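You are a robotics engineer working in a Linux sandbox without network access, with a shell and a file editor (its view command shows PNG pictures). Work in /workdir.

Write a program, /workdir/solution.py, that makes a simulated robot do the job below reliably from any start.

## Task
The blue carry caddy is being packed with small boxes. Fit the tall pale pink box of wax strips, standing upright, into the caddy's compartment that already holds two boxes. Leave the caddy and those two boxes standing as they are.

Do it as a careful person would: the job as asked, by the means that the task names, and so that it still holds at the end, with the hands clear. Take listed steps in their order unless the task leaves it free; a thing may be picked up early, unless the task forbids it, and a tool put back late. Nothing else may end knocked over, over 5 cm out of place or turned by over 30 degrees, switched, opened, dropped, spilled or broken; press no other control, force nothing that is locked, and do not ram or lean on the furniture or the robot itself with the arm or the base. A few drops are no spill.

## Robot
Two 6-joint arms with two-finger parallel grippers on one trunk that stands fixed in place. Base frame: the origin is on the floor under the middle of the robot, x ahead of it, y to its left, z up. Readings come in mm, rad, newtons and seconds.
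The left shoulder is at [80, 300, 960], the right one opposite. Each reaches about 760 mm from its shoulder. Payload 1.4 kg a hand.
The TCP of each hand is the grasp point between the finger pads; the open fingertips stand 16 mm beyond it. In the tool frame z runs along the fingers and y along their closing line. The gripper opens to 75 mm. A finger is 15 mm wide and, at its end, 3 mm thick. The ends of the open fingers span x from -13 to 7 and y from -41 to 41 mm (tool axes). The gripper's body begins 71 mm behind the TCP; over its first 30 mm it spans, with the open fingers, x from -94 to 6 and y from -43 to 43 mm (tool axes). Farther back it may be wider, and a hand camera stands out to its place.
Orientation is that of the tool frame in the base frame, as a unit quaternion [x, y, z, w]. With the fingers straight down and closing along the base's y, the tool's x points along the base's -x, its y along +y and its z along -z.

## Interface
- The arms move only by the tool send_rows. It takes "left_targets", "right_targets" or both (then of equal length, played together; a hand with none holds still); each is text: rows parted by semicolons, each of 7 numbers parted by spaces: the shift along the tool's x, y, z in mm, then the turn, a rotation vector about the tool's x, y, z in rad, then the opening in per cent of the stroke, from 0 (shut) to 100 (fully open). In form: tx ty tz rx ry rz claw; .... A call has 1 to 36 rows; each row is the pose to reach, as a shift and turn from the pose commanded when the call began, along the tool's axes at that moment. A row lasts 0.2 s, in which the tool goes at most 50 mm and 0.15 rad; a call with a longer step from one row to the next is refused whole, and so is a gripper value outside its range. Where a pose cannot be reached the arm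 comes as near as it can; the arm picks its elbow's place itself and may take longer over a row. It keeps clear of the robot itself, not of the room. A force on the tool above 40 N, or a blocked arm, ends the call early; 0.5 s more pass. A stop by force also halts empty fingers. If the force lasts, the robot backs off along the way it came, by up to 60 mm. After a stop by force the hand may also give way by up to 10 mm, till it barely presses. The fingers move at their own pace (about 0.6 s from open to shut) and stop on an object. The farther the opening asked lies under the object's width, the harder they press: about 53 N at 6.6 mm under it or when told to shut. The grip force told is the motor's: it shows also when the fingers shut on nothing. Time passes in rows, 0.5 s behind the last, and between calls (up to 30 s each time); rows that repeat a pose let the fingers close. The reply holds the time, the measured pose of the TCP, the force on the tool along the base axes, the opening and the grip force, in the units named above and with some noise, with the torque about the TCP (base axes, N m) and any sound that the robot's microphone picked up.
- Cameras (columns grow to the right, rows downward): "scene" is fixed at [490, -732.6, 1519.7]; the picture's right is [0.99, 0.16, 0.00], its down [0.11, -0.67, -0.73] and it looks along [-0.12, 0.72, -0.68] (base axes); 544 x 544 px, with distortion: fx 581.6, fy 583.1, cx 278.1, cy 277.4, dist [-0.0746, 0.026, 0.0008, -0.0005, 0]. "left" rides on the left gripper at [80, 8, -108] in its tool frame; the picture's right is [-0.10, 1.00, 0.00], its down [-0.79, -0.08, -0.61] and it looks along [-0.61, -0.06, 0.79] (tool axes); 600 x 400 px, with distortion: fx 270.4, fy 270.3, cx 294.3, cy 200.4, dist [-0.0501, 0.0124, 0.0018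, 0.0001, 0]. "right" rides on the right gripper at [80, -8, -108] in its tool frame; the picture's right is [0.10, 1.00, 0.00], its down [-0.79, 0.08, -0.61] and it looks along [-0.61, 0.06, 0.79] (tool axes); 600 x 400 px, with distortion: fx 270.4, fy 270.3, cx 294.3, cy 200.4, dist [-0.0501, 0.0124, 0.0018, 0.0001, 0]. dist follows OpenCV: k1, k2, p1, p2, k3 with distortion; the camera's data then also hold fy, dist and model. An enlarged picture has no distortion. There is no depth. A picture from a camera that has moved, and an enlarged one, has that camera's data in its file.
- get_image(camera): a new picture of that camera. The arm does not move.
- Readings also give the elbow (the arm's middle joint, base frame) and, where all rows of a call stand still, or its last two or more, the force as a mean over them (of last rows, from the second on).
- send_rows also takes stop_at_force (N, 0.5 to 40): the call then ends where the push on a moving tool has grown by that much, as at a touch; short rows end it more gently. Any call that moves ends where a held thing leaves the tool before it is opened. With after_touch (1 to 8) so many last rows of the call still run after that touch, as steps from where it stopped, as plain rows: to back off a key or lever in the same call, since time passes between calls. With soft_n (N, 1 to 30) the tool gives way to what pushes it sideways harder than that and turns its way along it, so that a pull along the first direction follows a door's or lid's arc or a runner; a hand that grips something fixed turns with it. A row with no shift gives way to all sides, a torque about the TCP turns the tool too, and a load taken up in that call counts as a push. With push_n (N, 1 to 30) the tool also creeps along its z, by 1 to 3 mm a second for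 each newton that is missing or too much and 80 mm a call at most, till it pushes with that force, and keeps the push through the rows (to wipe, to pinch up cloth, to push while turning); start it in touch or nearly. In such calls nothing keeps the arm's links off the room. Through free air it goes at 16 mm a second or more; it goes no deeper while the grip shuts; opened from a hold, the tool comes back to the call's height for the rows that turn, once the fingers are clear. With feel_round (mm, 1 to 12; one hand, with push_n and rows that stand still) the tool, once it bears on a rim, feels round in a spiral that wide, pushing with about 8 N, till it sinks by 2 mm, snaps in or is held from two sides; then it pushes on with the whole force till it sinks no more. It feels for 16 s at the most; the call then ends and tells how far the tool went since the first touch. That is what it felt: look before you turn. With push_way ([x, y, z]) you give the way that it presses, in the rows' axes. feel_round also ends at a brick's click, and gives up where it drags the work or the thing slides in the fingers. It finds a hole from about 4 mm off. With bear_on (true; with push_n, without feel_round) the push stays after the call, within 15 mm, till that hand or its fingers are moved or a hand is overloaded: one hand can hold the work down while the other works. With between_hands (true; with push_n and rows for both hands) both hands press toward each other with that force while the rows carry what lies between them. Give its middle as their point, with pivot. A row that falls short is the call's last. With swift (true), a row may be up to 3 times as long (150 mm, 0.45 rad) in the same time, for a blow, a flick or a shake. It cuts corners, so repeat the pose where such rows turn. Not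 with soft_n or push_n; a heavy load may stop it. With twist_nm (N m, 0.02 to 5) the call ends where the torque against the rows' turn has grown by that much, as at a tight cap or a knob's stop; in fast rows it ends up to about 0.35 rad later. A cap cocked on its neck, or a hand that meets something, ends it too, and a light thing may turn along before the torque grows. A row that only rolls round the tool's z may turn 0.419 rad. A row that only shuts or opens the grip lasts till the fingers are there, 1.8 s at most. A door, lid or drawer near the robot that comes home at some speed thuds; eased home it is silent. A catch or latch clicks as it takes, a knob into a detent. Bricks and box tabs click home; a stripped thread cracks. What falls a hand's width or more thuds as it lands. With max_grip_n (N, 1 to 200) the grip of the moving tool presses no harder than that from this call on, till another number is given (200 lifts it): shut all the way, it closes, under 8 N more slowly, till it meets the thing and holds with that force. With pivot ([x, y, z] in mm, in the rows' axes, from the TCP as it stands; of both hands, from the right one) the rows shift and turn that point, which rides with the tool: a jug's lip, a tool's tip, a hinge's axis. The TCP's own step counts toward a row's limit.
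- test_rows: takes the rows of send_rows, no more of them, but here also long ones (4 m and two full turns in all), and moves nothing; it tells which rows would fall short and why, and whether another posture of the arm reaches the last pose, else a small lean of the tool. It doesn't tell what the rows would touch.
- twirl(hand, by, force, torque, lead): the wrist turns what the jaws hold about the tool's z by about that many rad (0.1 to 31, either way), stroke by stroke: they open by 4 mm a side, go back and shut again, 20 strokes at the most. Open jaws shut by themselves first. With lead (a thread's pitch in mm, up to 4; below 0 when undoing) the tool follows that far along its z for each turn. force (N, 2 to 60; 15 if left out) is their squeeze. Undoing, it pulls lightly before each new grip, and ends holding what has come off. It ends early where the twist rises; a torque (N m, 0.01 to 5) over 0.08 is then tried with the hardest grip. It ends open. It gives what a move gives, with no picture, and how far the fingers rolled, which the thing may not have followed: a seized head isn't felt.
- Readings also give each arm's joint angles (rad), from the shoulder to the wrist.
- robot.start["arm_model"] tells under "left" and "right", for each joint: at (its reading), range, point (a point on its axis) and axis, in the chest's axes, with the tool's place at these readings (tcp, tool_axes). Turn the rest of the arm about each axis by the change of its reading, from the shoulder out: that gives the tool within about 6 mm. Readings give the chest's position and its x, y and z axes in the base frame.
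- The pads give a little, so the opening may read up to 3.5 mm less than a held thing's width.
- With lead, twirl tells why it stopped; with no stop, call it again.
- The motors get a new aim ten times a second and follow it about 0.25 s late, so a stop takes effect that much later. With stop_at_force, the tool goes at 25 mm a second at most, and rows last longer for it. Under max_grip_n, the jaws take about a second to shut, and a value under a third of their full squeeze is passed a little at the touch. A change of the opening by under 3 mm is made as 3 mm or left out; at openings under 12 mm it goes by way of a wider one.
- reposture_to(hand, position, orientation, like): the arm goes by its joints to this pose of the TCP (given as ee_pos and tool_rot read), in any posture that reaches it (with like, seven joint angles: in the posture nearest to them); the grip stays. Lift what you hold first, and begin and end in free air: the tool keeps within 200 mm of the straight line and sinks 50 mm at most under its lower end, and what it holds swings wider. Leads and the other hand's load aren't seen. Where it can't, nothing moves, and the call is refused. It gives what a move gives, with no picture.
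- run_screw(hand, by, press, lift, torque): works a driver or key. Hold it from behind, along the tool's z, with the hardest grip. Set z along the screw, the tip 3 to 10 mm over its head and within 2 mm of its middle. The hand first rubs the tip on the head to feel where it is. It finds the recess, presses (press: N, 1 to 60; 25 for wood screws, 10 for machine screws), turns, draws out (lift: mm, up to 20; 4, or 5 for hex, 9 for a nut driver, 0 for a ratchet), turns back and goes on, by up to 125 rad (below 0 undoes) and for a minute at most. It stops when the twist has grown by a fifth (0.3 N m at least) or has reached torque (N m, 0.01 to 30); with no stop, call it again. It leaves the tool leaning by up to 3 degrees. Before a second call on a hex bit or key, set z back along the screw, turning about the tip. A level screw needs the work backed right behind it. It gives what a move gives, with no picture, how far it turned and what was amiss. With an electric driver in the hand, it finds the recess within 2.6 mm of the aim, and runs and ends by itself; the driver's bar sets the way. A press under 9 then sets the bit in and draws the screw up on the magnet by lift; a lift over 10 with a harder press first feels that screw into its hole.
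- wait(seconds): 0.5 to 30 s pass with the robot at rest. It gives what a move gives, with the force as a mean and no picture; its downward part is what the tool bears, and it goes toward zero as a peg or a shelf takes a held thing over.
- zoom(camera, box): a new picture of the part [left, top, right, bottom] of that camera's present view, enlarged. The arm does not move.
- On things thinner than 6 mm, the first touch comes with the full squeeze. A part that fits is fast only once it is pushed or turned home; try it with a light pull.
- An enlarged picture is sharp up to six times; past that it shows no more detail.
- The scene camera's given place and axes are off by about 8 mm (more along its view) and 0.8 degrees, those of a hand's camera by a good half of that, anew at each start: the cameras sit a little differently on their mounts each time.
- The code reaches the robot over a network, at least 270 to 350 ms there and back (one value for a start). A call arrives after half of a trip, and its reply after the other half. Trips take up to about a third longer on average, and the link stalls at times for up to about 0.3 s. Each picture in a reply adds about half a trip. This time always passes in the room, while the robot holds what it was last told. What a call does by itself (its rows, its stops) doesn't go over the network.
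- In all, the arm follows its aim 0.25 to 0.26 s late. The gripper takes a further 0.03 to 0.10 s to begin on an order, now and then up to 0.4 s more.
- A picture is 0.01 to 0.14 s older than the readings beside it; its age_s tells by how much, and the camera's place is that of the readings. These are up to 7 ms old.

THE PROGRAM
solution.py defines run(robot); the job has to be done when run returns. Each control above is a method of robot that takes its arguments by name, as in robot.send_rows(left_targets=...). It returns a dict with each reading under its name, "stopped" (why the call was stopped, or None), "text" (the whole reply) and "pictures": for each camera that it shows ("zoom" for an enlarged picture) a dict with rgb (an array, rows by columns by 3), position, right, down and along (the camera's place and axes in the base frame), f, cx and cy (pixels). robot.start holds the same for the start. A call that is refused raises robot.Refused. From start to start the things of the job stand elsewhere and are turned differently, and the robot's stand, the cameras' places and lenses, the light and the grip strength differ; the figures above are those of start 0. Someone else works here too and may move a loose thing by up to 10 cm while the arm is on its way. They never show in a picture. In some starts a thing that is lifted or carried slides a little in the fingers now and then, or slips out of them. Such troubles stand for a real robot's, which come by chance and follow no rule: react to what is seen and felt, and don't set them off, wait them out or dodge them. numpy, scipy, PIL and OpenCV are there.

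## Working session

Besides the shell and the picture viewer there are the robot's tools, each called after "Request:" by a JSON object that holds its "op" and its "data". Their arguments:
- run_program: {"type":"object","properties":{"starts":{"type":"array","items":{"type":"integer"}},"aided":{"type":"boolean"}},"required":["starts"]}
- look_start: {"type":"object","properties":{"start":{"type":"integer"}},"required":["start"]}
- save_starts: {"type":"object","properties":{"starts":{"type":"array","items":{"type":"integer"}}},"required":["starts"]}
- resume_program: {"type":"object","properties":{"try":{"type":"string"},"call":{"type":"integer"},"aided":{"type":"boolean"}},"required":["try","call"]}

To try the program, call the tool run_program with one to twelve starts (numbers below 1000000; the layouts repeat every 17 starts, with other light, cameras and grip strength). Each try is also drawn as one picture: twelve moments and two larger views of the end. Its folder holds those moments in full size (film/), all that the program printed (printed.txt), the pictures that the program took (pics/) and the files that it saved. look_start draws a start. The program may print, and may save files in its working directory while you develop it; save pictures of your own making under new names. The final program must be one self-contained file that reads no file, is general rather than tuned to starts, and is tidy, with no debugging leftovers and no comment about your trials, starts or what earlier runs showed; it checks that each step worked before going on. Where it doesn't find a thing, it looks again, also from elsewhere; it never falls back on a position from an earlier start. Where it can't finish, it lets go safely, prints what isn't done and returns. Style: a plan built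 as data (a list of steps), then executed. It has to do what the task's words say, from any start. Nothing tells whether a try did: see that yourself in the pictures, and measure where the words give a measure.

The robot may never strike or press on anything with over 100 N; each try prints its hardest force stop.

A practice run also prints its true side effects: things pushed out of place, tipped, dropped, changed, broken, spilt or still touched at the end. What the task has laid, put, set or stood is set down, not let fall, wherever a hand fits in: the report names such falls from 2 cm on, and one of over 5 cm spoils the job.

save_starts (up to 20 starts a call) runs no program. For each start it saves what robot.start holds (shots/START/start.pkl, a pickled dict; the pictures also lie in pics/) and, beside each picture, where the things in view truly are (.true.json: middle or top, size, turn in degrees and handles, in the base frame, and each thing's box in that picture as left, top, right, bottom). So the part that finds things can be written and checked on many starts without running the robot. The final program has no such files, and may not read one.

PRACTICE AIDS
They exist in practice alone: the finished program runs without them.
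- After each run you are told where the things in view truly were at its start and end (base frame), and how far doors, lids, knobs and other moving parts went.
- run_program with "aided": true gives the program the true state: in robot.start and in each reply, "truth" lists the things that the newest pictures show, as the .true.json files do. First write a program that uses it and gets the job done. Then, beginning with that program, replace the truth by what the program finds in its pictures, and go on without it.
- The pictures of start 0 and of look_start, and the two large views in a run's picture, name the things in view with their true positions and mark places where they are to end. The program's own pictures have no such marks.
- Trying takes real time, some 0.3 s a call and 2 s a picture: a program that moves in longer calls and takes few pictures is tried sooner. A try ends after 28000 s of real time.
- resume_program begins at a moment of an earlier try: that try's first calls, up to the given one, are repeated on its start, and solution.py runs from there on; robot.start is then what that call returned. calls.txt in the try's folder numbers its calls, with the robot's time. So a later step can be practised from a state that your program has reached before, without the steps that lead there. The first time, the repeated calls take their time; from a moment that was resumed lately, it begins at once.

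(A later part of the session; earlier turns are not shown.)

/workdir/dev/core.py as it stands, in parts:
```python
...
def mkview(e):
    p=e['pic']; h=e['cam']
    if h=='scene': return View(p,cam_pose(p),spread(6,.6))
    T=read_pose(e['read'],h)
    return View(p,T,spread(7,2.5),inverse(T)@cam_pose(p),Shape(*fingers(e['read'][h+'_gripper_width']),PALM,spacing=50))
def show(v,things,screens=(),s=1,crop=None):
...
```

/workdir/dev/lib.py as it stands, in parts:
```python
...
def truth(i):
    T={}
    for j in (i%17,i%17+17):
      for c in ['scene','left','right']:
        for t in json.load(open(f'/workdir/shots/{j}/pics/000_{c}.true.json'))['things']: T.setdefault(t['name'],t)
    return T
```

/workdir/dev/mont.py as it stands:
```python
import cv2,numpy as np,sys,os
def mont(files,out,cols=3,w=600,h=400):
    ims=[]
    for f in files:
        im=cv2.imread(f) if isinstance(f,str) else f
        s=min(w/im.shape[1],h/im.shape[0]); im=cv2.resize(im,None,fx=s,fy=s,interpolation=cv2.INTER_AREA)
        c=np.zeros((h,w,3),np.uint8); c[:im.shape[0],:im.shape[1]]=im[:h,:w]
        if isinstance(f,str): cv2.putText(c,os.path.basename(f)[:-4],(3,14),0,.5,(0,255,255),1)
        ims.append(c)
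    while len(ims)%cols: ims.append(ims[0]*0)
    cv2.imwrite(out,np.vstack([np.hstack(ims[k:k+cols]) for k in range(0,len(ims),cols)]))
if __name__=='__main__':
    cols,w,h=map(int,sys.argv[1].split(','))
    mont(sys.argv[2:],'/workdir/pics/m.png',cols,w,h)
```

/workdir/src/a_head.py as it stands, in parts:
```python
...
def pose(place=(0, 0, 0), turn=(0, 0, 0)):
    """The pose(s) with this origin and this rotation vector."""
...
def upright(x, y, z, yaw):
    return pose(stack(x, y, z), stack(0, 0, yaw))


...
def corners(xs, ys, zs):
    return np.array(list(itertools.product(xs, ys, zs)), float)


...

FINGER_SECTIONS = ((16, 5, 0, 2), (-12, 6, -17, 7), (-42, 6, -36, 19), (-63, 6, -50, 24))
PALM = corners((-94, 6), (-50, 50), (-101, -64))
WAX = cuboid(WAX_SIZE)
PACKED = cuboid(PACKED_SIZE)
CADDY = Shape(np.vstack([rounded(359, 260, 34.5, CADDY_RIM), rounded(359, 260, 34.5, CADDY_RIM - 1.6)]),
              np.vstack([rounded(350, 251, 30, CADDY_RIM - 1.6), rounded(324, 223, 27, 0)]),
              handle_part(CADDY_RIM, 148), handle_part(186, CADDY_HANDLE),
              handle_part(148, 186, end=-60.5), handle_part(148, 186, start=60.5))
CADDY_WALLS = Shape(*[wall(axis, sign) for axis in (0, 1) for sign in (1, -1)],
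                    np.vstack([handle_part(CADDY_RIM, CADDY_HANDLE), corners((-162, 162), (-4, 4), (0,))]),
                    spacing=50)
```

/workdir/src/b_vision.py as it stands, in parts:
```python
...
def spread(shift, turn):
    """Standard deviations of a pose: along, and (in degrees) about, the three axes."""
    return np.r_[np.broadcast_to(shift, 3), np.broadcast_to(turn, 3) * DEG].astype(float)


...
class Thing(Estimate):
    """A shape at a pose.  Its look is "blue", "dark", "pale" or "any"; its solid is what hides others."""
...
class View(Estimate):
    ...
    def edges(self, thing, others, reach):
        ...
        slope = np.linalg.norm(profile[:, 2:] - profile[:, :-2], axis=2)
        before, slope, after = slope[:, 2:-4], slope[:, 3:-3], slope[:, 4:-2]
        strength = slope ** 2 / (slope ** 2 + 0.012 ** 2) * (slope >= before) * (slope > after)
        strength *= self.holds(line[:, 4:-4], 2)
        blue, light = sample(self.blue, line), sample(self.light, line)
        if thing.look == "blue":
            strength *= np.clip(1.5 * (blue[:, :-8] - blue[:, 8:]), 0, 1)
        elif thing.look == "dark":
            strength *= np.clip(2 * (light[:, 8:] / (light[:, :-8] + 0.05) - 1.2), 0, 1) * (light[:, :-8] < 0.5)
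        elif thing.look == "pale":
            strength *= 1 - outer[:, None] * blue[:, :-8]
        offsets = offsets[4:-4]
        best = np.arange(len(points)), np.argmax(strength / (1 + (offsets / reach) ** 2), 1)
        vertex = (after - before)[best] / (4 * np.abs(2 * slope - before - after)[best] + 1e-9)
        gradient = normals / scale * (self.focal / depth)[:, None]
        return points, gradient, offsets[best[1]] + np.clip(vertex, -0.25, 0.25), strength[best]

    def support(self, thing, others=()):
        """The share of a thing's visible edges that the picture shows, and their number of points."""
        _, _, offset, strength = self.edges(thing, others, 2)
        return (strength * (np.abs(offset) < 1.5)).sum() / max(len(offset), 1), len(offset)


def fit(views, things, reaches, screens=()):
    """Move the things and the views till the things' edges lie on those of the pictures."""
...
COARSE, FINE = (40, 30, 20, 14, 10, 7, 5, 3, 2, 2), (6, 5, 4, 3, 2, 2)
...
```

View /workdir/pics/m.png

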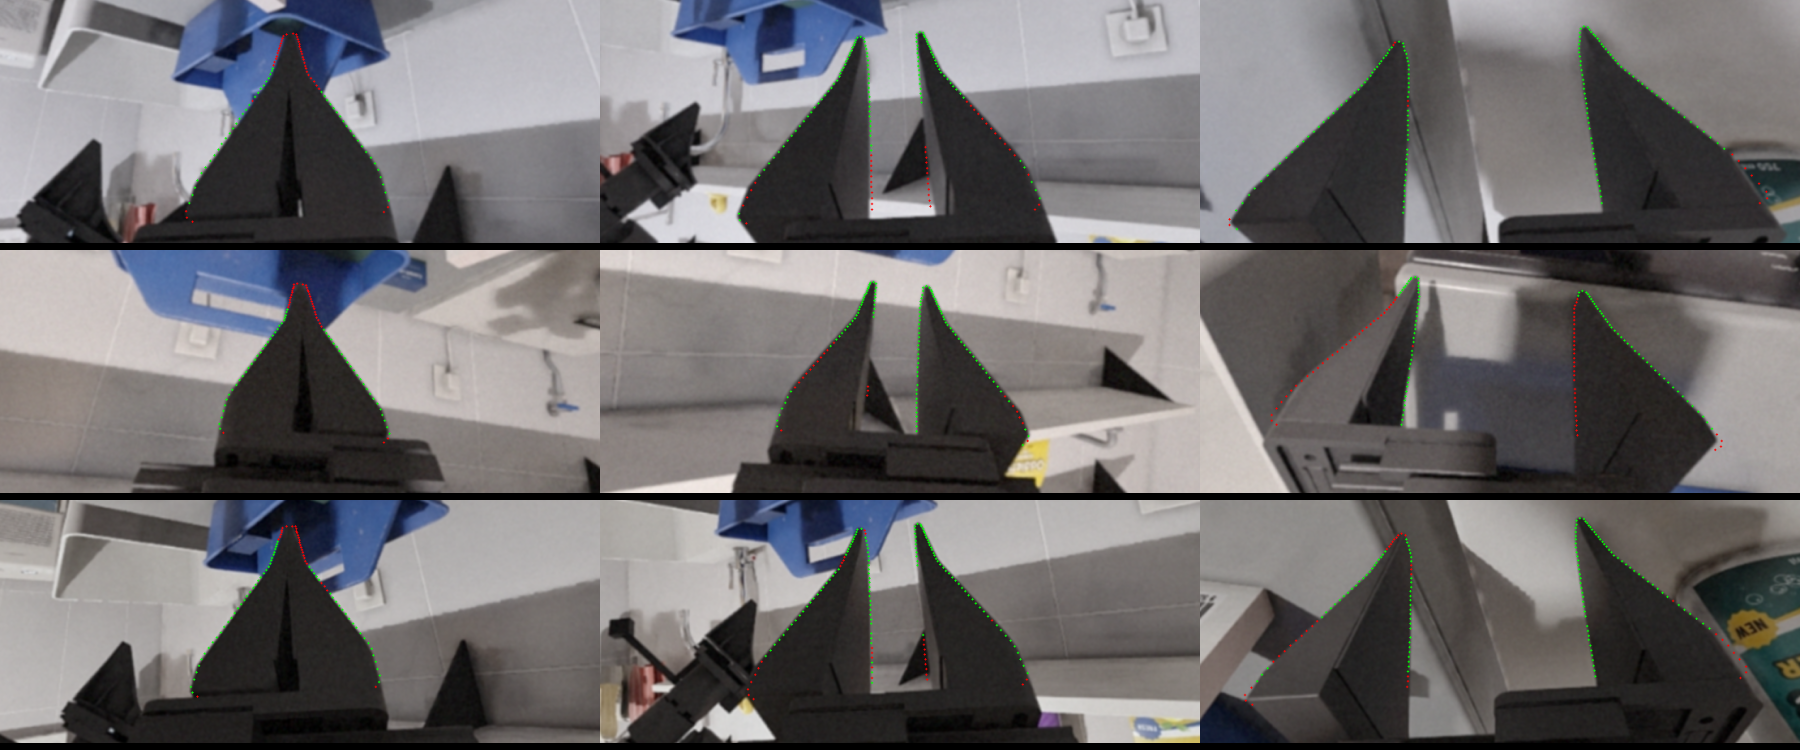

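```bash
cd /workdir; python3 - <<'EOF'
import re
a=open('src/a_head.py').read()
a=a.replace("((16, 5, 0, 2), (-12, 6, -17, 7), (-42, 6, -36, 19), (-63, 6, -50, 24))","((16, 7, -4.3, 2.6), (-13.6, 9, -26, 6.5), (-53, 9.7, -46.6, 22.4), (-63, 10.9, -50.6, 22.8))")
a=a.replace("PALM = corners((-94, 6), (-50, 50), (-101, -64))","PALM = corners((-94, 9), (-62, 62), (-101, -62))")
open('src/a_head.py','w').write(a)
b=open('src/b_vision.py').read()
b=b.replace("np.clip(2 * (light[:, 8:] / (light[:, :-8] + 0.05) - 1.2), 0, 1)","np.clip(2 * ((light + blue / 2)[:, 8:] / (light[:, :-8] + 0.05) - 1.2), 0, 1)")
open('src/b_vision.py','w').write(b)
EOF
cd dev; cat > t3.py <<'EOF'
from core import *
import time
ims=[]
for i in [0,1,3,5,7,8,10,11,13,14]:
    L=pickle.load(open(f'/workdir/runs/004_start{i}/log.pkl','rb')); T=truth(i); t0=time.time()
    V=[mkview(e) for e in L[:5]]
    tc=upright(*T['carry caddy']['centre'][:2],850,-np.pi/2)
    C=Thing(CADDY,'blue',tc,spread(0,0),CADDY_WALLS); fit(V,[C],COARSE)
    us=np.arange(-124,125,2.); S=np.zeros((2,len(us),len(V)))
    for a,side in enumerate((-59,59)):
        for b,u in enumerate(us):
            t=Thing(PACKED,'any',C.pose@pose((u,side,46.5)))
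            for c,v in enumerate(V):
                s,n=v.support(t,[C]); S[a,b,c]=(s-.2)*n
    for sel in ([0,1,2],[0,1],[3,4]):
        s=S[:,:,sel].sum(2)
        print(i,sel,'right',us[62:][s[0,62:].argmax()],s[0,62:].max().round(),'left',us[s[0,:62].argmax()],s[0,:62].max().round(),'mid',s[0,40:85].max().round(),'far',s[1].max().round(),end=' | ')
    print()
    P=[Thing(PACKED,'any',C.pose@pose((u,-59,46.5))) for u in (-110,110)]
    if i in (0,3,5,7,11): ims+=[show(v,P,[C],2,(C.pose[:3,3]+[-60,0,100],450,330)) for v in (V[0],V[1],V[2],V[4])]
mont(ims,'/workdir/pics/m.png',4,420,300)
EOF
python3 t3.py
```

```text
0 [0, 1, 2] right 110.0 142.0 left -108.0 153.0 mid 83.0 far 21.0 | 0 [0, 1] right 108.0 51.0 left -86.0 43.0 mid 28.0 far 10.0 | 0 [3, 4] right 108.0 84.0 left -110.0 37.0 mid 18.0 far 8.0 | 
1 [0, 1, 2] right 110.0 105.0 left -106.0 129.0 mid 92.0 far -8.0 | 1 [0, 1] right 110.0 70.0 left -26.0 42.0 mid 49.0 far 13.0 | 1 [3, 4] right 104.0 64.0 left -108.0 72.0 mid 65.0 far 8.0 | 
3 [0, 1, 2] right 110.0 170.0 left -108.0 67.0 mid 77.0 far 18.0 | 3 [0, 1] right 110.0 72.0 left -8.0 29.0 mid 45.0 far 0.0 | 3 [3, 4] right 110.0 55.0 left -108.0 79.0 mid 37.0 far 14.0 | 
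5 [0, 1, 2] right 108.0 153.0 left -110.0 127.0 mid 72.0 far -29.0 | 5 [0, 1] right 110.0 41.0 left -110.0 27.0 mid 6.0 far 0.0 | 5 [3, 4] right 110.0 18.0 left -108.0 39.0 mid 6.0 far 11.0 | 
7 [0, 1, 2] right 110.0 144.0 left -110.0 74.0 mid 36.0 far 19.0 | 7 [0, 1] right 110.0 31.0 left -108.0 28.0 mid 9.0 far 0.0 | 7 [3, 4] right 116.0 5.0 left -108.0 33.0 mid 7.0 far 15.0 | 
8 [0, 1, 2] right 108.0 208.0 left -110.0 110.0 mid 64.0 far 21.0 | 8 [0, 1] right 108.0 101.0 left -110.0 40.0 mid 30.0 far 8.0 | 8 [3, 4] right 108.0 103.0 left -110.0 83.0 mid 23.0 far 6.0 | 
10 [0, 1, 2] right 110.0 207.0 left -108.0 200.0 mid 49.0 far 25.0 | 10 [0, 1] right 110.0 139.0 left -110.0 89.0 mid 47.0 far 14.0 | 10 [3, 4] right 110.0 166.0 left -110.0 115.0 mid 58.0 far 7.0 | 
11 [0, 1, 2] right 110.0 247.0 left -110.0 123.0 mid 90.0 far 18.0 | 11 [0, 1] right 110.0 140.0 left -110.0 87.0 mid 46.0 far 6.0 | 11 [3, 4] right 108.0 125.0 left -110.0 98.0 mid 43.0 far 8.0 | 
13 [0, 1, 2] right 110.0 149.0 left -108.0 139.0 mid 78.0 far 41.0 | 13 [0, 1] right 110.0 61.0 left -110.0 27.0 mid 11.0 far 8.0 | 13 [3, 4] right 110.0 97.0 left -110.0 47.0 mid 12.0 far 7.0 | 
14 [0, 1, 2] right 110.0 269.0 left -108.0 213.0 mid 136.0 far 42.0 | 14 [0, 1] right 110.0 126.0 left -106.0 80.0 mid 47.0 far 9.0 | 14 [3, 4] right 110.0 139.0 left -110.0 107.0 mid 44.0 far 10.0 | 
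```

View /workdir/pics/m.png

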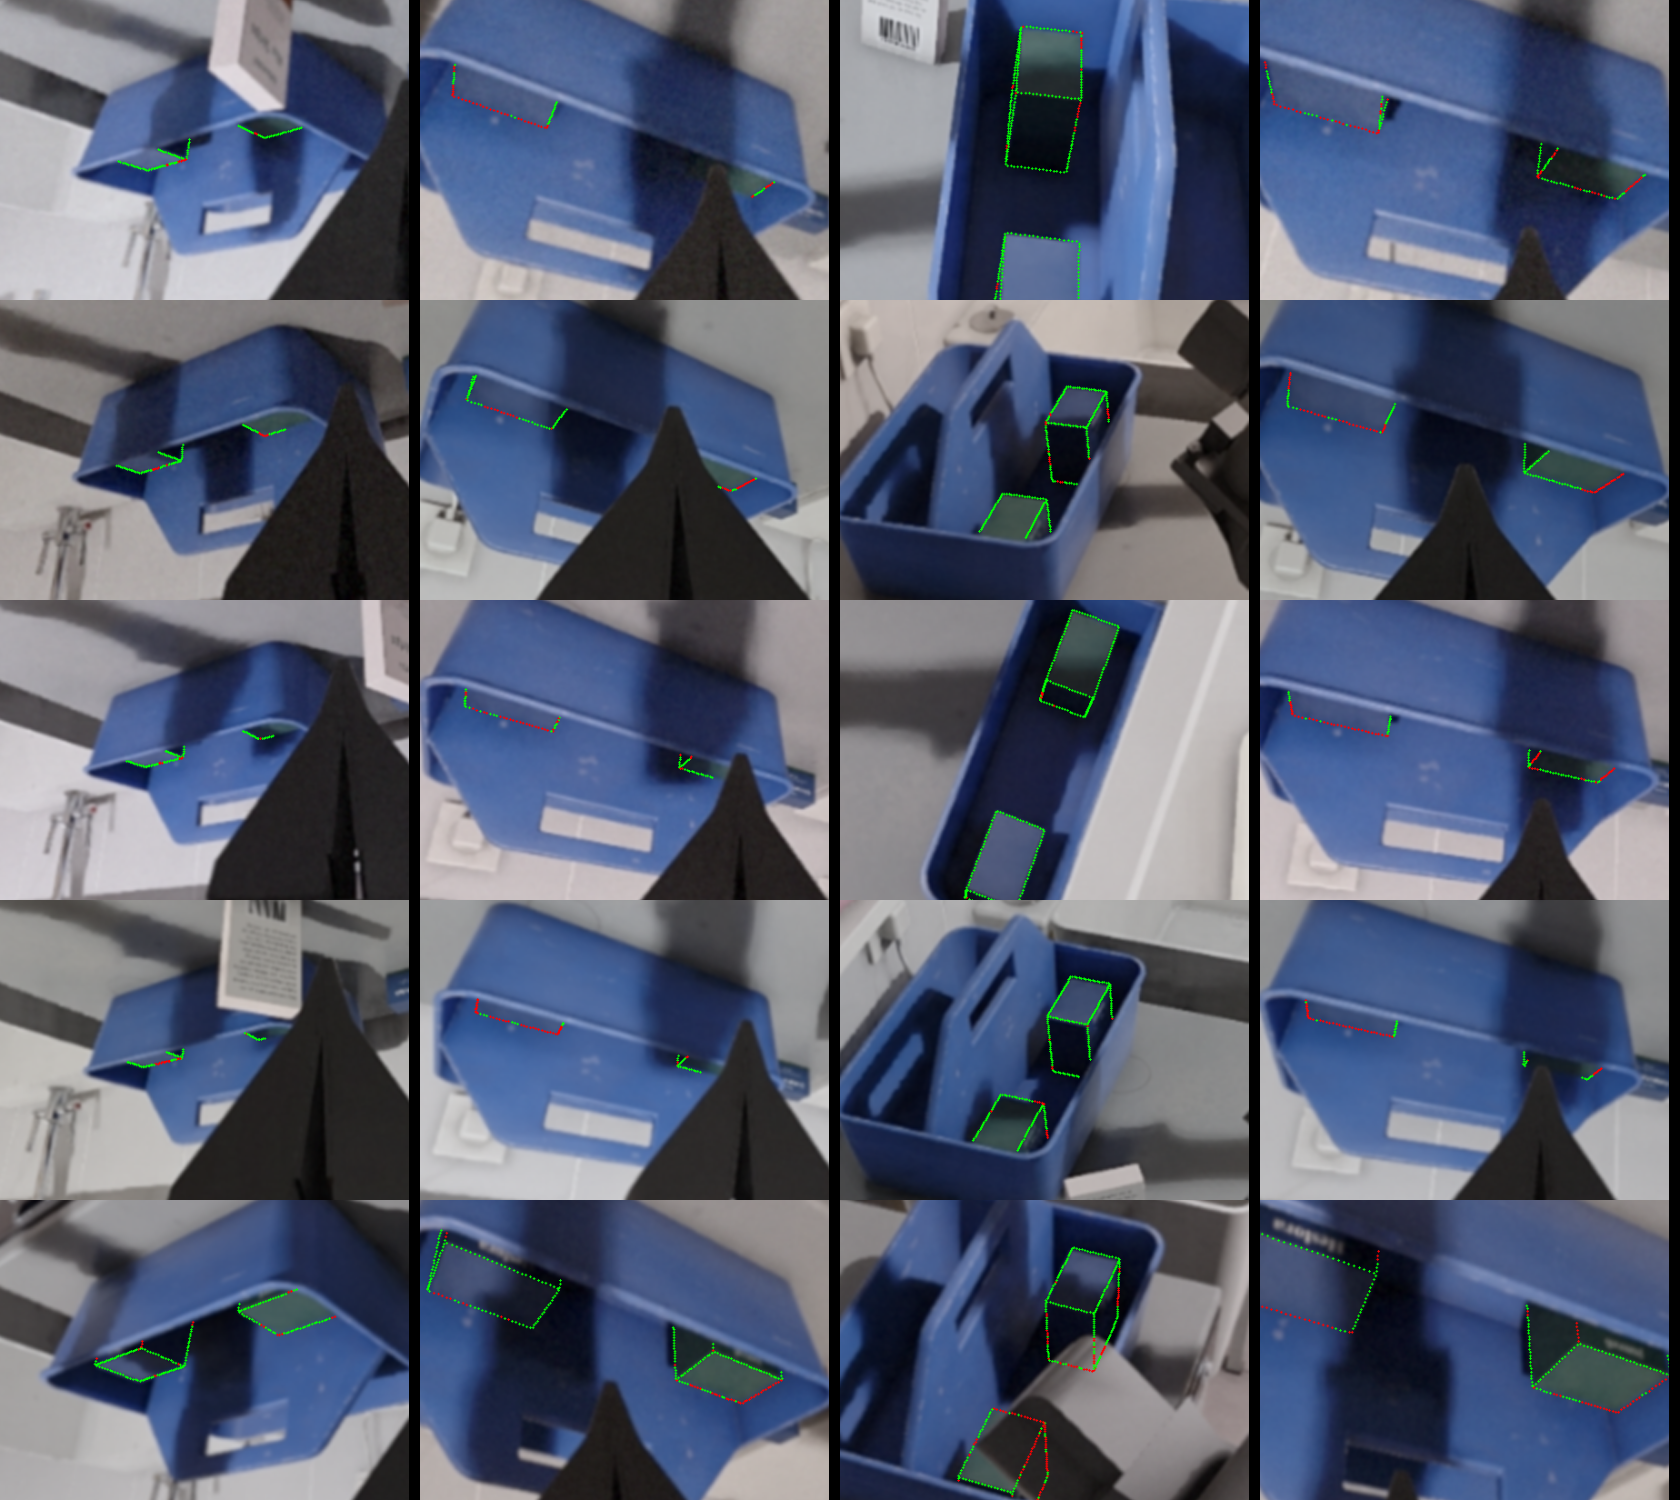

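```bash
cd /workdir; ls . src dev runs; cat src/a_head.py
```

```text
.:
dev
pics
runs
shots
solution.py
src
start0

dev:
a1.py
core.py
lib.py
mont.py
reach.py
shape.py
t1.py
t2.py
t3.py

runs:
003_start4
004_start0
004_start1
004_start10
004_start11
004_start13
004_start14
004_start3
004_start5
004_start7
004_start8

src:
a_head.py
b_vision.py
"""Stand the box of wax strips in the caddy, between the two boxes that are packed there.

The things are found by fitting their known shapes to the edges in the pictures.  The same fit
tells where a hand truly is, so the last stretch of every approach is steered by its camera.
Lengths are in mm and angles in rad; a pose is a 4 x 4 matrix.
"""
import itertools
from collections import namedtuple

import cv2
import numpy as np
from scipy.spatial import ConvexHull
from scipy.spatial.transform import Rotation

DEG = np.pi / 180
HANDS = ("left", "right")

WORKTOP = 850.0
WAX_SIZE = np.array([75.0, 25.0, 135.0])
PACKED_SIZE = np.array([80.0, 50.0, 85.0])
CADDY_FLOOR, CADDY_RIM, CADDY_HANDLE = 4.0, 115.0, 208.5
COMPARTMENT_MIDDLE = 57.0       # from the divider
STROKE = 75.0


class Trouble(Exception):
    """A step did not work out."""


# ---------------------------------------------------------------- poses and shapes

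def pose(place=(0, 0, 0), turn=(0, 0, 0)):
    """The pose(s) with this origin and this rotation vector."""
    place, turn = np.broadcast_arrays(np.asarray(place, float), np.asarray(turn, float))
    result = np.zeros(place.shape[:-1] + (4, 4))
    matrices = Rotation.from_rotvec(turn.reshape(-1, 3).copy()).as_matrix()
    result[..., :3, :3] = matrices.reshape(place.shape + (3,))
    result[..., :3, 3], result[..., 3, 3] = place, 1
    return result


def stack(*columns):
    return np.stack(np.broadcast_arrays(*columns), -1).astype(float)


def upright(x, y, z, yaw):
    return pose(stack(x, y, z), stack(0, 0, yaw))


def inverse(frame):
    return np.linalg.inv(frame)


def carry(frame, points):
    """Points given in a frame (or in each of many), in the parent's coordinates."""
    return points @ np.swapaxes(frame[..., :3, :3], -1, -2) + frame[..., None, :3, 3]


def difference(start, end):
    """The shift and the turn about its own origin that take one pose to another."""
    turn = Rotation.from_matrix(end[:3, :3] @ start[:3, :3].T).as_rotvec()
    return np.r_[end[:3, 3] - start[:3, 3], turn]


def nudged(frame, change):
    """The pose(s) after such a shift and turn."""
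    result = pose(turn=change[..., 3:]) @ frame
    result[..., :3, 3] = frame[..., :3, 3] + change[..., :3]
    return result


def heading(frame):
    return np.arctan2(frame[..., 1, 0], frame[..., 0, 0])


def lean(frame):
    return np.arccos(np.clip(frame[..., 2, 2], -1, 1))


def corners(xs, ys, zs):
    return np.array(list(itertools.product(xs, ys, zs)), float)


def rounded(length, width, radius, z):
    arc = np.linspace(0, np.pi / 2, 5)
    quarter = stack(length / 2 - radius * (1 - np.cos(arc)), width / 2 - radius * (1 - np.sin(arc)), z)
    return np.vstack([quarter * sign for sign in corners((1, -1), (1, -1), (1,))])


class Shape:
    """A union of convex parts, each given by its corners."""

    def __init__(self, *parts, spacing=4.0):
        self.parts, self.planes, samples = parts, [], []
        for number, part in enumerate(parts):
            hull = ConvexHull(part)
            self.planes.append(np.unique(hull.equations.round(5), axis=0))
            for face, others in enumerate(hull.neighbors):
                for other in others[others > face]:
                    sides = hull.equations[[face, other]]
                    if sides[0, :3] @ sides[1, :3] < 0.9999:
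                        start, end = part[np.intersect1d(hull.simplices[face], hull.simplices[other])]
                        count = int(np.linalg.norm(end - start) / spacing + 0.5)
                        samples += [(start + (end - start) * (k + 0.5) / count, end - start, sides, number)
                                    for k in range(count)]
        self.points, self.tangents, self.sides, self.owner = map(np.array, zip(*samples))

    def pierced(self, eye, points, margin):
        """For each part and point: how far along the ray to the point the part begins (inf: never)."""
        entries = []
        for planes in self.planes:
            closing = (points - eye) @ planes[:, :3].T + 1e-9
            crossing = (margin - planes[:, :3] @ eye - planes[:, 3]) / closing
            enter = np.where(closing < 0, crossing, 0).max(1)
            leave = np.where(closing > 0, crossing, np.inf).min(1)
            entries.append(np.where(enter < leave, enter, np.inf))
        return np.array(entries)

    def outline(self, eye, creases):
        """Points on the edges seen from the eye, the outward normals of their sight planes, and
        whether they are on the silhouette."""
        facing = (self.sides @ np.r_[eye, 1] > 0).sum(1)
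        seen = (facing == 1) | (creases & (facing == 2))
        points = self.points[seen]
        normals = np.cross(self.tangents[seen], points - eye)
        normals *= np.where((normals * self.sides[seen].sum(1)[:, :3]).sum(1) < 0, -1, 1)[:, None]
        entries = self.pierced(eye, points, 0.3)
        entries[self.owner[seen], np.arange(len(points))] = np.inf
        free = np.isinf(entries).all(0)
        return points[free], normals[free], facing[seen][free] == 1

    def distance(self, points):
        """A lower bound on the distance of each point from the shape."""
        return np.min([(points @ planes[:, :3].T + planes[:, 3]).max(-1) for planes in self.planes], 0)


def cuboid(size, spacing=3.0):
    return Shape(corners(*zip(-size / 2, size / 2)), spacing=spacing)


def handle_part(low, high, start=None, end=None):
    """A piece of the caddy's handle plate; where no end is given it runs to the sloping side."""
    def slope(z):
        return np.interp(z, [CADDY_RIM, CADDY_HANDLE], [175, 100])
    return np.vstack([corners((start or -slope(z), end or slope(z)), (-3.5, 3.5), (z,)) for z in (low, high)])


def wall(axis, sign):
    """One of the caddy's four sloping walls."""
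    levels = []
    for z, half, thickness in ((0, (162, 112), 4), (CADDY_RIM, (180, 130), 9)):
        spans = [(-half[0], half[0]), (-half[1], half[1])]
        spans[axis] = (sign * half[axis], sign * (half[axis] - thickness))
        levels.append(corners(*spans, (z,)))
    return np.vstack(levels)


def fingers(width):
    """Both fingers at this opening, in the tool frame."""
    sections = [np.array([(x, y, z) for x, y in ((front, 0), (front, thick), (back, 0))], float)
                for z, front, back, thick in FINGER_SECTIONS]
    return [(np.vstack(pair) + (0, width / 2, 0)) * (1, side, 1)
            for pair in zip(sections, sections[1:]) for side in (1, -1)]


FINGER_SECTIONS = ((16, 7, -4.3, 2.6), (-13.6, 9, -26, 6.5), (-53, 9.7, -46.6, 22.4), (-63, 10.9, -50.6, 22.8))
PALM = corners((-94, 9), (-62, 62), (-101, -62))
WAX = cuboid(WAX_SIZE)
PACKED = cuboid(PACKED_SIZE)
CADDY = Shape(np.vstack([rounded(359, 260, 34.5, CADDY_RIM), rounded(359, 260, 34.5, CADDY_RIM - 1.6)]),
              np.vstack([rounded(350, 251, 30, CADDY_RIM - 1.6), rounded(324, 223, 27, 0)]),
              handle_part(CADDY_RIM, 148), handle_part(186, CADDY_HANDLE),
              handle_part(148, 186, end=-60.5), handle_part(148, 186, start=60.5))
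CADDY_WALLS = Shape(*[wall(axis, sign) for axis in (0, 1) for sign in (1, -1)],
                    np.vstack([handle_part(CADDY_RIM, CADDY_HANDLE), corners((-162, 162), (-4, 4), (0,))]),
                    spacing=50)
```

```bash
cd /workdir; cat src/b_vision.py
```

```text
# ---------------------------------------------------------------- fitting shapes to pictures

def spread(shift, turn):
    """Standard deviations of a pose: along, and (in degrees) about, the three axes."""
    return np.r_[np.broadcast_to(shift, 3), np.broadcast_to(turn, 3) * DEG].astype(float)


class Estimate:
    """A pose that a fit may move away from where it was expected, by about its spread."""

    def __init__(self, frame, spread):
        self.pose = frame
        self.expect(spread)

    def expect(self, spread):
        self.expected, self.spread = self.pose.copy(), np.maximum(spread, 1e-6)


class Thing(Estimate):
    """A shape at a pose.  Its look is "blue", "dark", "pale" or "any"; its solid is what hides others."""

    def __init__(self, shape, look, frame, spread=np.zeros(6), solid=None):
        super().__init__(frame, spread)
        self.shape, self.look, self.solid = shape, look, solid or shape


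def sample(image, places):
    places = places.astype(np.float32)
    return cv2.remap(image, places[..., 0], places[..., 1], cv2.INTER_LINEAR, borderMode=cv2.BORDER_REPLICATE)


class View(Estimate):
    """An undistorted picture.  Its pose is that of what carries the camera, on its mount."""

    def __init__(self, picture, frame, spread, mount=np.eye(4), hand=None):
        super().__init__(frame, spread)
        self.mount, self.hand, self.focal = mount, hand, picture["f"]
        self.centre = np.array([picture["cx"], picture["cy"]])
        lens = np.array([[self.focal, 0, picture["cx"]], [0, picture.get("fy", self.focal), picture["cy"]], [0, 0, 1]])
        pinhole = lens.copy()
        pinhole[1, 1] = self.focal
        self.size = np.array(picture["rgb"].shape[1::-1])
        grid = cv2.initUndistortRectifyMap(lens, np.array(picture.get("dist", np.zeros(5)), float), None,
                                           pinhole, tuple(self.size), cv2.CV_32FC2)[0]
        self.rgb = cv2.GaussianBlur(sample(picture["rgb"].astype(np.float32), grid), (0, 0), 0.7)
        red, green, blue = np.log(cv2.GaussianBlur(self.rgb, (0, 0), 0.8) + 15).transpose(2, 0, 1)
        self.light = self.rgb.mean(2) / np.percentile(self.rgb, 85)
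        grey = (self.light > 0.5) & (blue - red < 0.2)
        self.redness = red - green - np.median((red - green)[grey])
        self.blue = np.clip((blue - red - np.median((blue - red)[grey]) - 0.15) / 0.3, 0, 1)
        self.blue *= blue - green > 0.12
        self.channels = np.dstack([np.sqrt(self.light + 0.1), 1.5 * np.clip(self.redness, -0.15, 0.15)])

    @property
    def camera(self):
        return self.pose @ self.mount

    def project(self, points):
        """Pixels and depths of points given in the world."""
        local = carry(inverse(self.camera), points)
        depth = np.maximum(local[..., 2], 1.0)
        return local[..., :2] / depth[..., None] * self.focal + self.centre, depth

    def holds(self, pixels, border=3):
        return ((pixels > border) & (pixels < self.size - 1 - border)).all(-1)

    def paint(self, shape, frame, shrink=1):
        """The mask of the picture that a shape covers."""
        mask = np.zeros(self.size[::-1] // shrink, np.uint8)
        for part in shape.parts:
            pixels = np.clip(self.project(carry(frame, part))[0] / shrink, -5000, 5000)
            cv2.fillConvexPoly(mask, cv2.convexHull(pixels.round().astype(np.int32)), 1)
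        return mask

    def hidden(self, points, things):
        """Which points lie behind these things or behind the camera's own hand."""
        screens = [(thing.solid, thing.pose, 1.0) for thing in things]
        screens += [(self.hand, self.pose, 3.0)] if self.hand else []
        result = np.zeros(len(points), bool)
        for shape, frame, margin in screens:
            local = carry(inverse(frame), np.vstack([self.camera[:3, 3], points]))
            result |= (shape.pierced(local[0], local[1:], margin) < 1).any(0)
        return result

    def edges(self, thing, others, reach):
        """Look across each visible edge of a thing, up to reach pixels to both sides.

        Returns the edge points, how their pixels move across the edge when they are shifted, the
        offset of the best edge in the picture, and its strength from 0 to 1."""
        eye = carry(inverse(thing.pose), self.camera[:3, 3])[0]
        points, normals, outer = thing.shape.outline(eye, thing.look in ("pale", "any"))
        points, normals = carry(thing.pose, points), normals @ thing.pose[:3, :3].T
        pixels, depth = self.project(points)
        keep = self.holds(pixels) & (depth > 30) & ~self.hidden(points, others)
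        points, normals, outer, pixels, depth = (a[keep] for a in (points, normals, outer, pixels, depth))
        if not len(points):
            return points, normals, depth, depth
        across = normals @ self.camera[:3, :2]
        scale = np.linalg.norm(across, axis=1, keepdims=True)
        across /= scale
        offsets = np.arange(-reach - 2, reach + 2.1, 0.5)
        line = pixels[:, None] + offsets[:, None] * across[:, None]
        along = across[:, None, ::-1] * (1, -1)
        profile = sum(sample(self.channels, line + k * along) for k in (-1.5, 0, 1.5)) / 3
        slope = np.linalg.norm(profile[:, 2:] - profile[:, :-2], axis=2)
        before, slope, after = slope[:, 2:-4], slope[:, 3:-3], slope[:, 4:-2]
        strength = slope ** 2 / (slope ** 2 + 0.012 ** 2) * (slope >= before) * (slope > after)
        strength *= self.holds(line[:, 4:-4], 2)
        blue, light = sample(self.blue, line), sample(self.light, line)
        if thing.look == "blue":
            strength *= np.clip(1.5 * (blue[:, :-8] - blue[:, 8:]), 0, 1)
        elif thing.look == "dark":
            strength *= np.clip(2 * ((light + blue / 2)[:, 8:] / (light[:, :-8] + 0.05) - 1.2), 0, 1) * (light[:, :-8] < 0.5)
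        elif thing.look == "pale":
            strength *= 1 - outer[:, None] * blue[:, :-8]
        offsets = offsets[4:-4]
        best = np.arange(len(points)), np.argmax(strength / (1 + (offsets / reach) ** 2), 1)
        vertex = (after - before)[best] / (4 * np.abs(2 * slope - before - after)[best] + 1e-9)
        gradient = normals / scale * (self.focal / depth)[:, None]
        return points, gradient, offsets[best[1]] + np.clip(vertex, -0.25, 0.25), strength[best]

    def support(self, thing, others=()):
        """The share of a thing's visible edges that the picture shows, and their number of points."""
        _, _, offset, strength = self.edges(thing, others, 2)
        return (strength * (np.abs(offset) < 1.5)).sum() / max(len(offset), 1), len(offset)


def fit(views, things, reaches, screens=()):
    """Move the things and the views till the things' edges lie on those of the pictures."""
    unknowns = list(views) + list(things)
    firmness = np.concatenate([unknown.spread for unknown in unknowns]) ** -2.0
    for reach in reaches:
        blocks = []
        for (i, view), (j, thing) in itertools.product(enumerate(views), enumerate(things, len(views))):
            others = [other for other in (*things, *screens) if other is not thing]
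            points, gradient, offset, strength = view.edges(thing, others, reach)
            rows = np.zeros((len(points), len(unknowns), 6))
            for index, sign in ((i, -1), (j, 1)):
                lever = points - unknowns[index].pose[:3, 3]
                rows[:, index] = sign * np.c_[gradient, np.cross(lever, gradient)]
            blocks.append((rows.reshape(-1, len(firmness)), offset, strength))
        rows, offset, strength = map(np.concatenate, zip(*blocks))
        drift = np.concatenate([difference(unknown.expected, unknown.pose) for unknown in unknowns])
        step = np.zeros(len(firmness))
        for tolerance in reach * np.array([1, 0.7, 0.5, 0.35]):
            weight = strength / (1 + ((offset - rows @ step) / tolerance) ** 2) ** 2 / (1 + tolerance ** 2)
            step = np.linalg.solve(rows.T * weight @ rows + np.diag(firmness),
                                   rows.T * weight @ offset - firmness * drift)
        for unknown, change in zip(unknowns, step.reshape(-1, 6)):
            unknown.pose = nudged(unknown.pose, change)


COARSE, FINE = (40, 30, 20, 14, 10, 7, 5, 3, 2, 2), (6, 5, 4, 3, 2, 2)


def caddy_overlap(view, frame, free):
    """How well a caddy at this pose covers the blue of a picture, where that is free to be seen."""
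    blue = view.blue[2::4, 2::4][:free.shape[0], :free.shape[1]] * free
    mask = view.paint(CADDY, frame, 4) * free
    shared = (blue * mask).sum()
    return shared / (blue.sum() + 0.6 * (mask.sum() - shared) + 50)


def unscreened(view, screens=()):
    """A coarse mask of the picture without its own hand and these things."""
    free = np.ones(view.size[::-1] // 4, np.uint8)
    for shape, frame in [(view.hand, view.pose)] * bool(view.hand) + [(s.solid, s.pose) for s in screens]:
        free *= 1 - view.paint(shape, frame, 4)
    return free


def search_caddy(views, screens=()):
    """The rough pose of the caddy on the worktop, its y axis pointing away from the robot."""
    frees = [unscreened(view, screens) for view in views]
    best = np.array([550.0, 0, -np.pi / 2])
    for step, counts in (((70, 70, 30 * DEG), (4, 6, 3)), ((30, 30, 12 * DEG), (2, 2, 2)), ((12, 12, 5 * DEG), (1, 1, 1))):
        tries = best + corners(*[range(-count, count + 1) for count in counts]) * step
        scores = [sum(caddy_overlap(view, frame, free) for view, free in zip(views, frees))
                  for frame in upright(tries[:, 0], tries[:, 1], WORKTOP, tries[:, 2])]
        best = tries[np.argmax(scores)]
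    return upright(best[0], best[1], WORKTOP, best[2] % np.pi - np.pi)


class BoxScore:
    """Tells for many poses at once how well a pale pink box there would explain a picture."""

    CORNERS = corners((-1, 1), (-1, 1), (-1, 1))
    EDGES = np.array([(a, a | bit) for bit in (1, 2, 4) for a in range(8) if not a & bit])
    FACES = np.vstack([np.eye(3), -np.eye(3)])
    BORDERS = (CORNERS[EDGES].mean(1) @ FACES.T == 1).astype(np.float32)
    PINK = np.array([(0, 0, 1), (0.6, 0, 1), (-0.6, 0, 1), (0, 0, -1), (0.6, 0, -1), (-0.6, 0, -1)]
                    + [(x, 0, z) for x in (1, -1) for z in (-0.6, 0, 0.6)])
    TURNS = 12

    def __init__(self, view, screens=(), slack=3):
        self.view, maps = view, []
        free = cv2.resize(unscreened(view, screens).astype(np.float32), tuple(view.size)) > 0.9
        free[[0, -1]] = free[:, [0, -1]] = False
        slopes = [cv2.Sobel(view.channels, cv2.CV_32F, *order) / 8 for order in ((1, 0), (0, 1))]
        disc = cv2.getStructuringElement(cv2.MORPH_ELLIPSE, (2 * slack - 1,) * 2)
        y, x = np.mgrid[-7:8, -7:8]
        for angle in np.arange(self.TURNS) * np.pi / self.TURNS:
            c, s = np.cos(angle), np.sin(angle)
            streak = np.exp(-(x * c + y * s) ** 2 / 24 - (y * c - x * s) ** 2 / 0.6)
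            across, along = ((cv2.filter2D(slopes[1] * a - slopes[0] * b, -1, streak / streak.sum()) ** 2).sum(2)
                             for a, b in ((c, s), (s, -c)))
            edge = (across / (across + 6 * along + 0.008 ** 2)).astype(np.float32)
            edge = cv2.GaussianBlur(cv2.dilate(edge, disc), (0, 0), slack / 2)
            maps.append((edge - 0.25 - 0.6 * cv2.GaussianBlur(edge, (0, 0), 4 + 2 * slack)) * free)
        self.edge = np.array(maps)
        pink = np.clip(view.redness / 0.05, -1, 1) * (view.redness < 0.3)
        self.pink = np.where(view.light > 0.25, pink - 0.3, -1) * free

    def __call__(self, frames):
        return np.concatenate([self.score(frames[k:k + 4000]) for k in range(0, len(frames), 4000)])

    def score(self, frames):
        view, half = self.view, WAX_SIZE / 2

        def cells(pixels):
            column, row = np.moveaxis(np.clip(pixels + 0.5, 0, view.size - 1).astype(int), -1, 0)
            return row, column

        eye = np.einsum("ki,kij->kj", view.camera[:3, 3] - frames[:, :3, 3], frames[:, :3, :3])
        facing = eye @ self.FACES.T - np.tile(half, 2)
        shown = np.choose(((facing > 0) @ self.BORDERS.T).astype(int), (0, 1, 0.5))
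        ends = view.project(carry(frames, self.CORNERS * half))[0][:, self.EDGES].astype(np.float32)
        run = ends[:, :, 1] - ends[:, :, 0]
        turn = np.round(np.arctan2(run[..., 1], run[..., 0]) / np.pi * self.TURNS).astype(int) % self.TURNS
        edges = sum(self.edge[(turn, *cells(ends[:, :, 0] + t * run))] for t in np.linspace(0.1, 0.9, 7)) / 7
        weight = shown * np.sqrt(np.linalg.norm(run, axis=2))
        open_to_view = np.clip(facing / np.linalg.norm(eye, axis=1, keepdims=True) * 4, 0, 1)
        spots = open_to_view @ (self.PINK @ self.FACES.T == 1).T
        pink = self.pink[cells(view.project(carry(frames, self.PINK * half))[0])]
        return (edges * weight).sum(1) / weight.sum(1) + 0.25 * (pink * spots).sum(1) / (spots.sum(1) + 1)


def distinct(frames, scores, count, apart):
    """The best-scoring poses of a box that differ from each other."""
    marks = carry(frames, BoxScore.CORNERS * WAX_SIZE / 2)
    marks = np.concatenate([marks.min(1), marks.max(1)], 1)
    chosen, scores = [], scores.copy()
    for _ in range(count):
        best = np.argmax(scores)
        chosen.append(frames[best])
        scores[np.abs(marks - marks[best]).max(1) < apart] = -np.inf
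    return chosen
```

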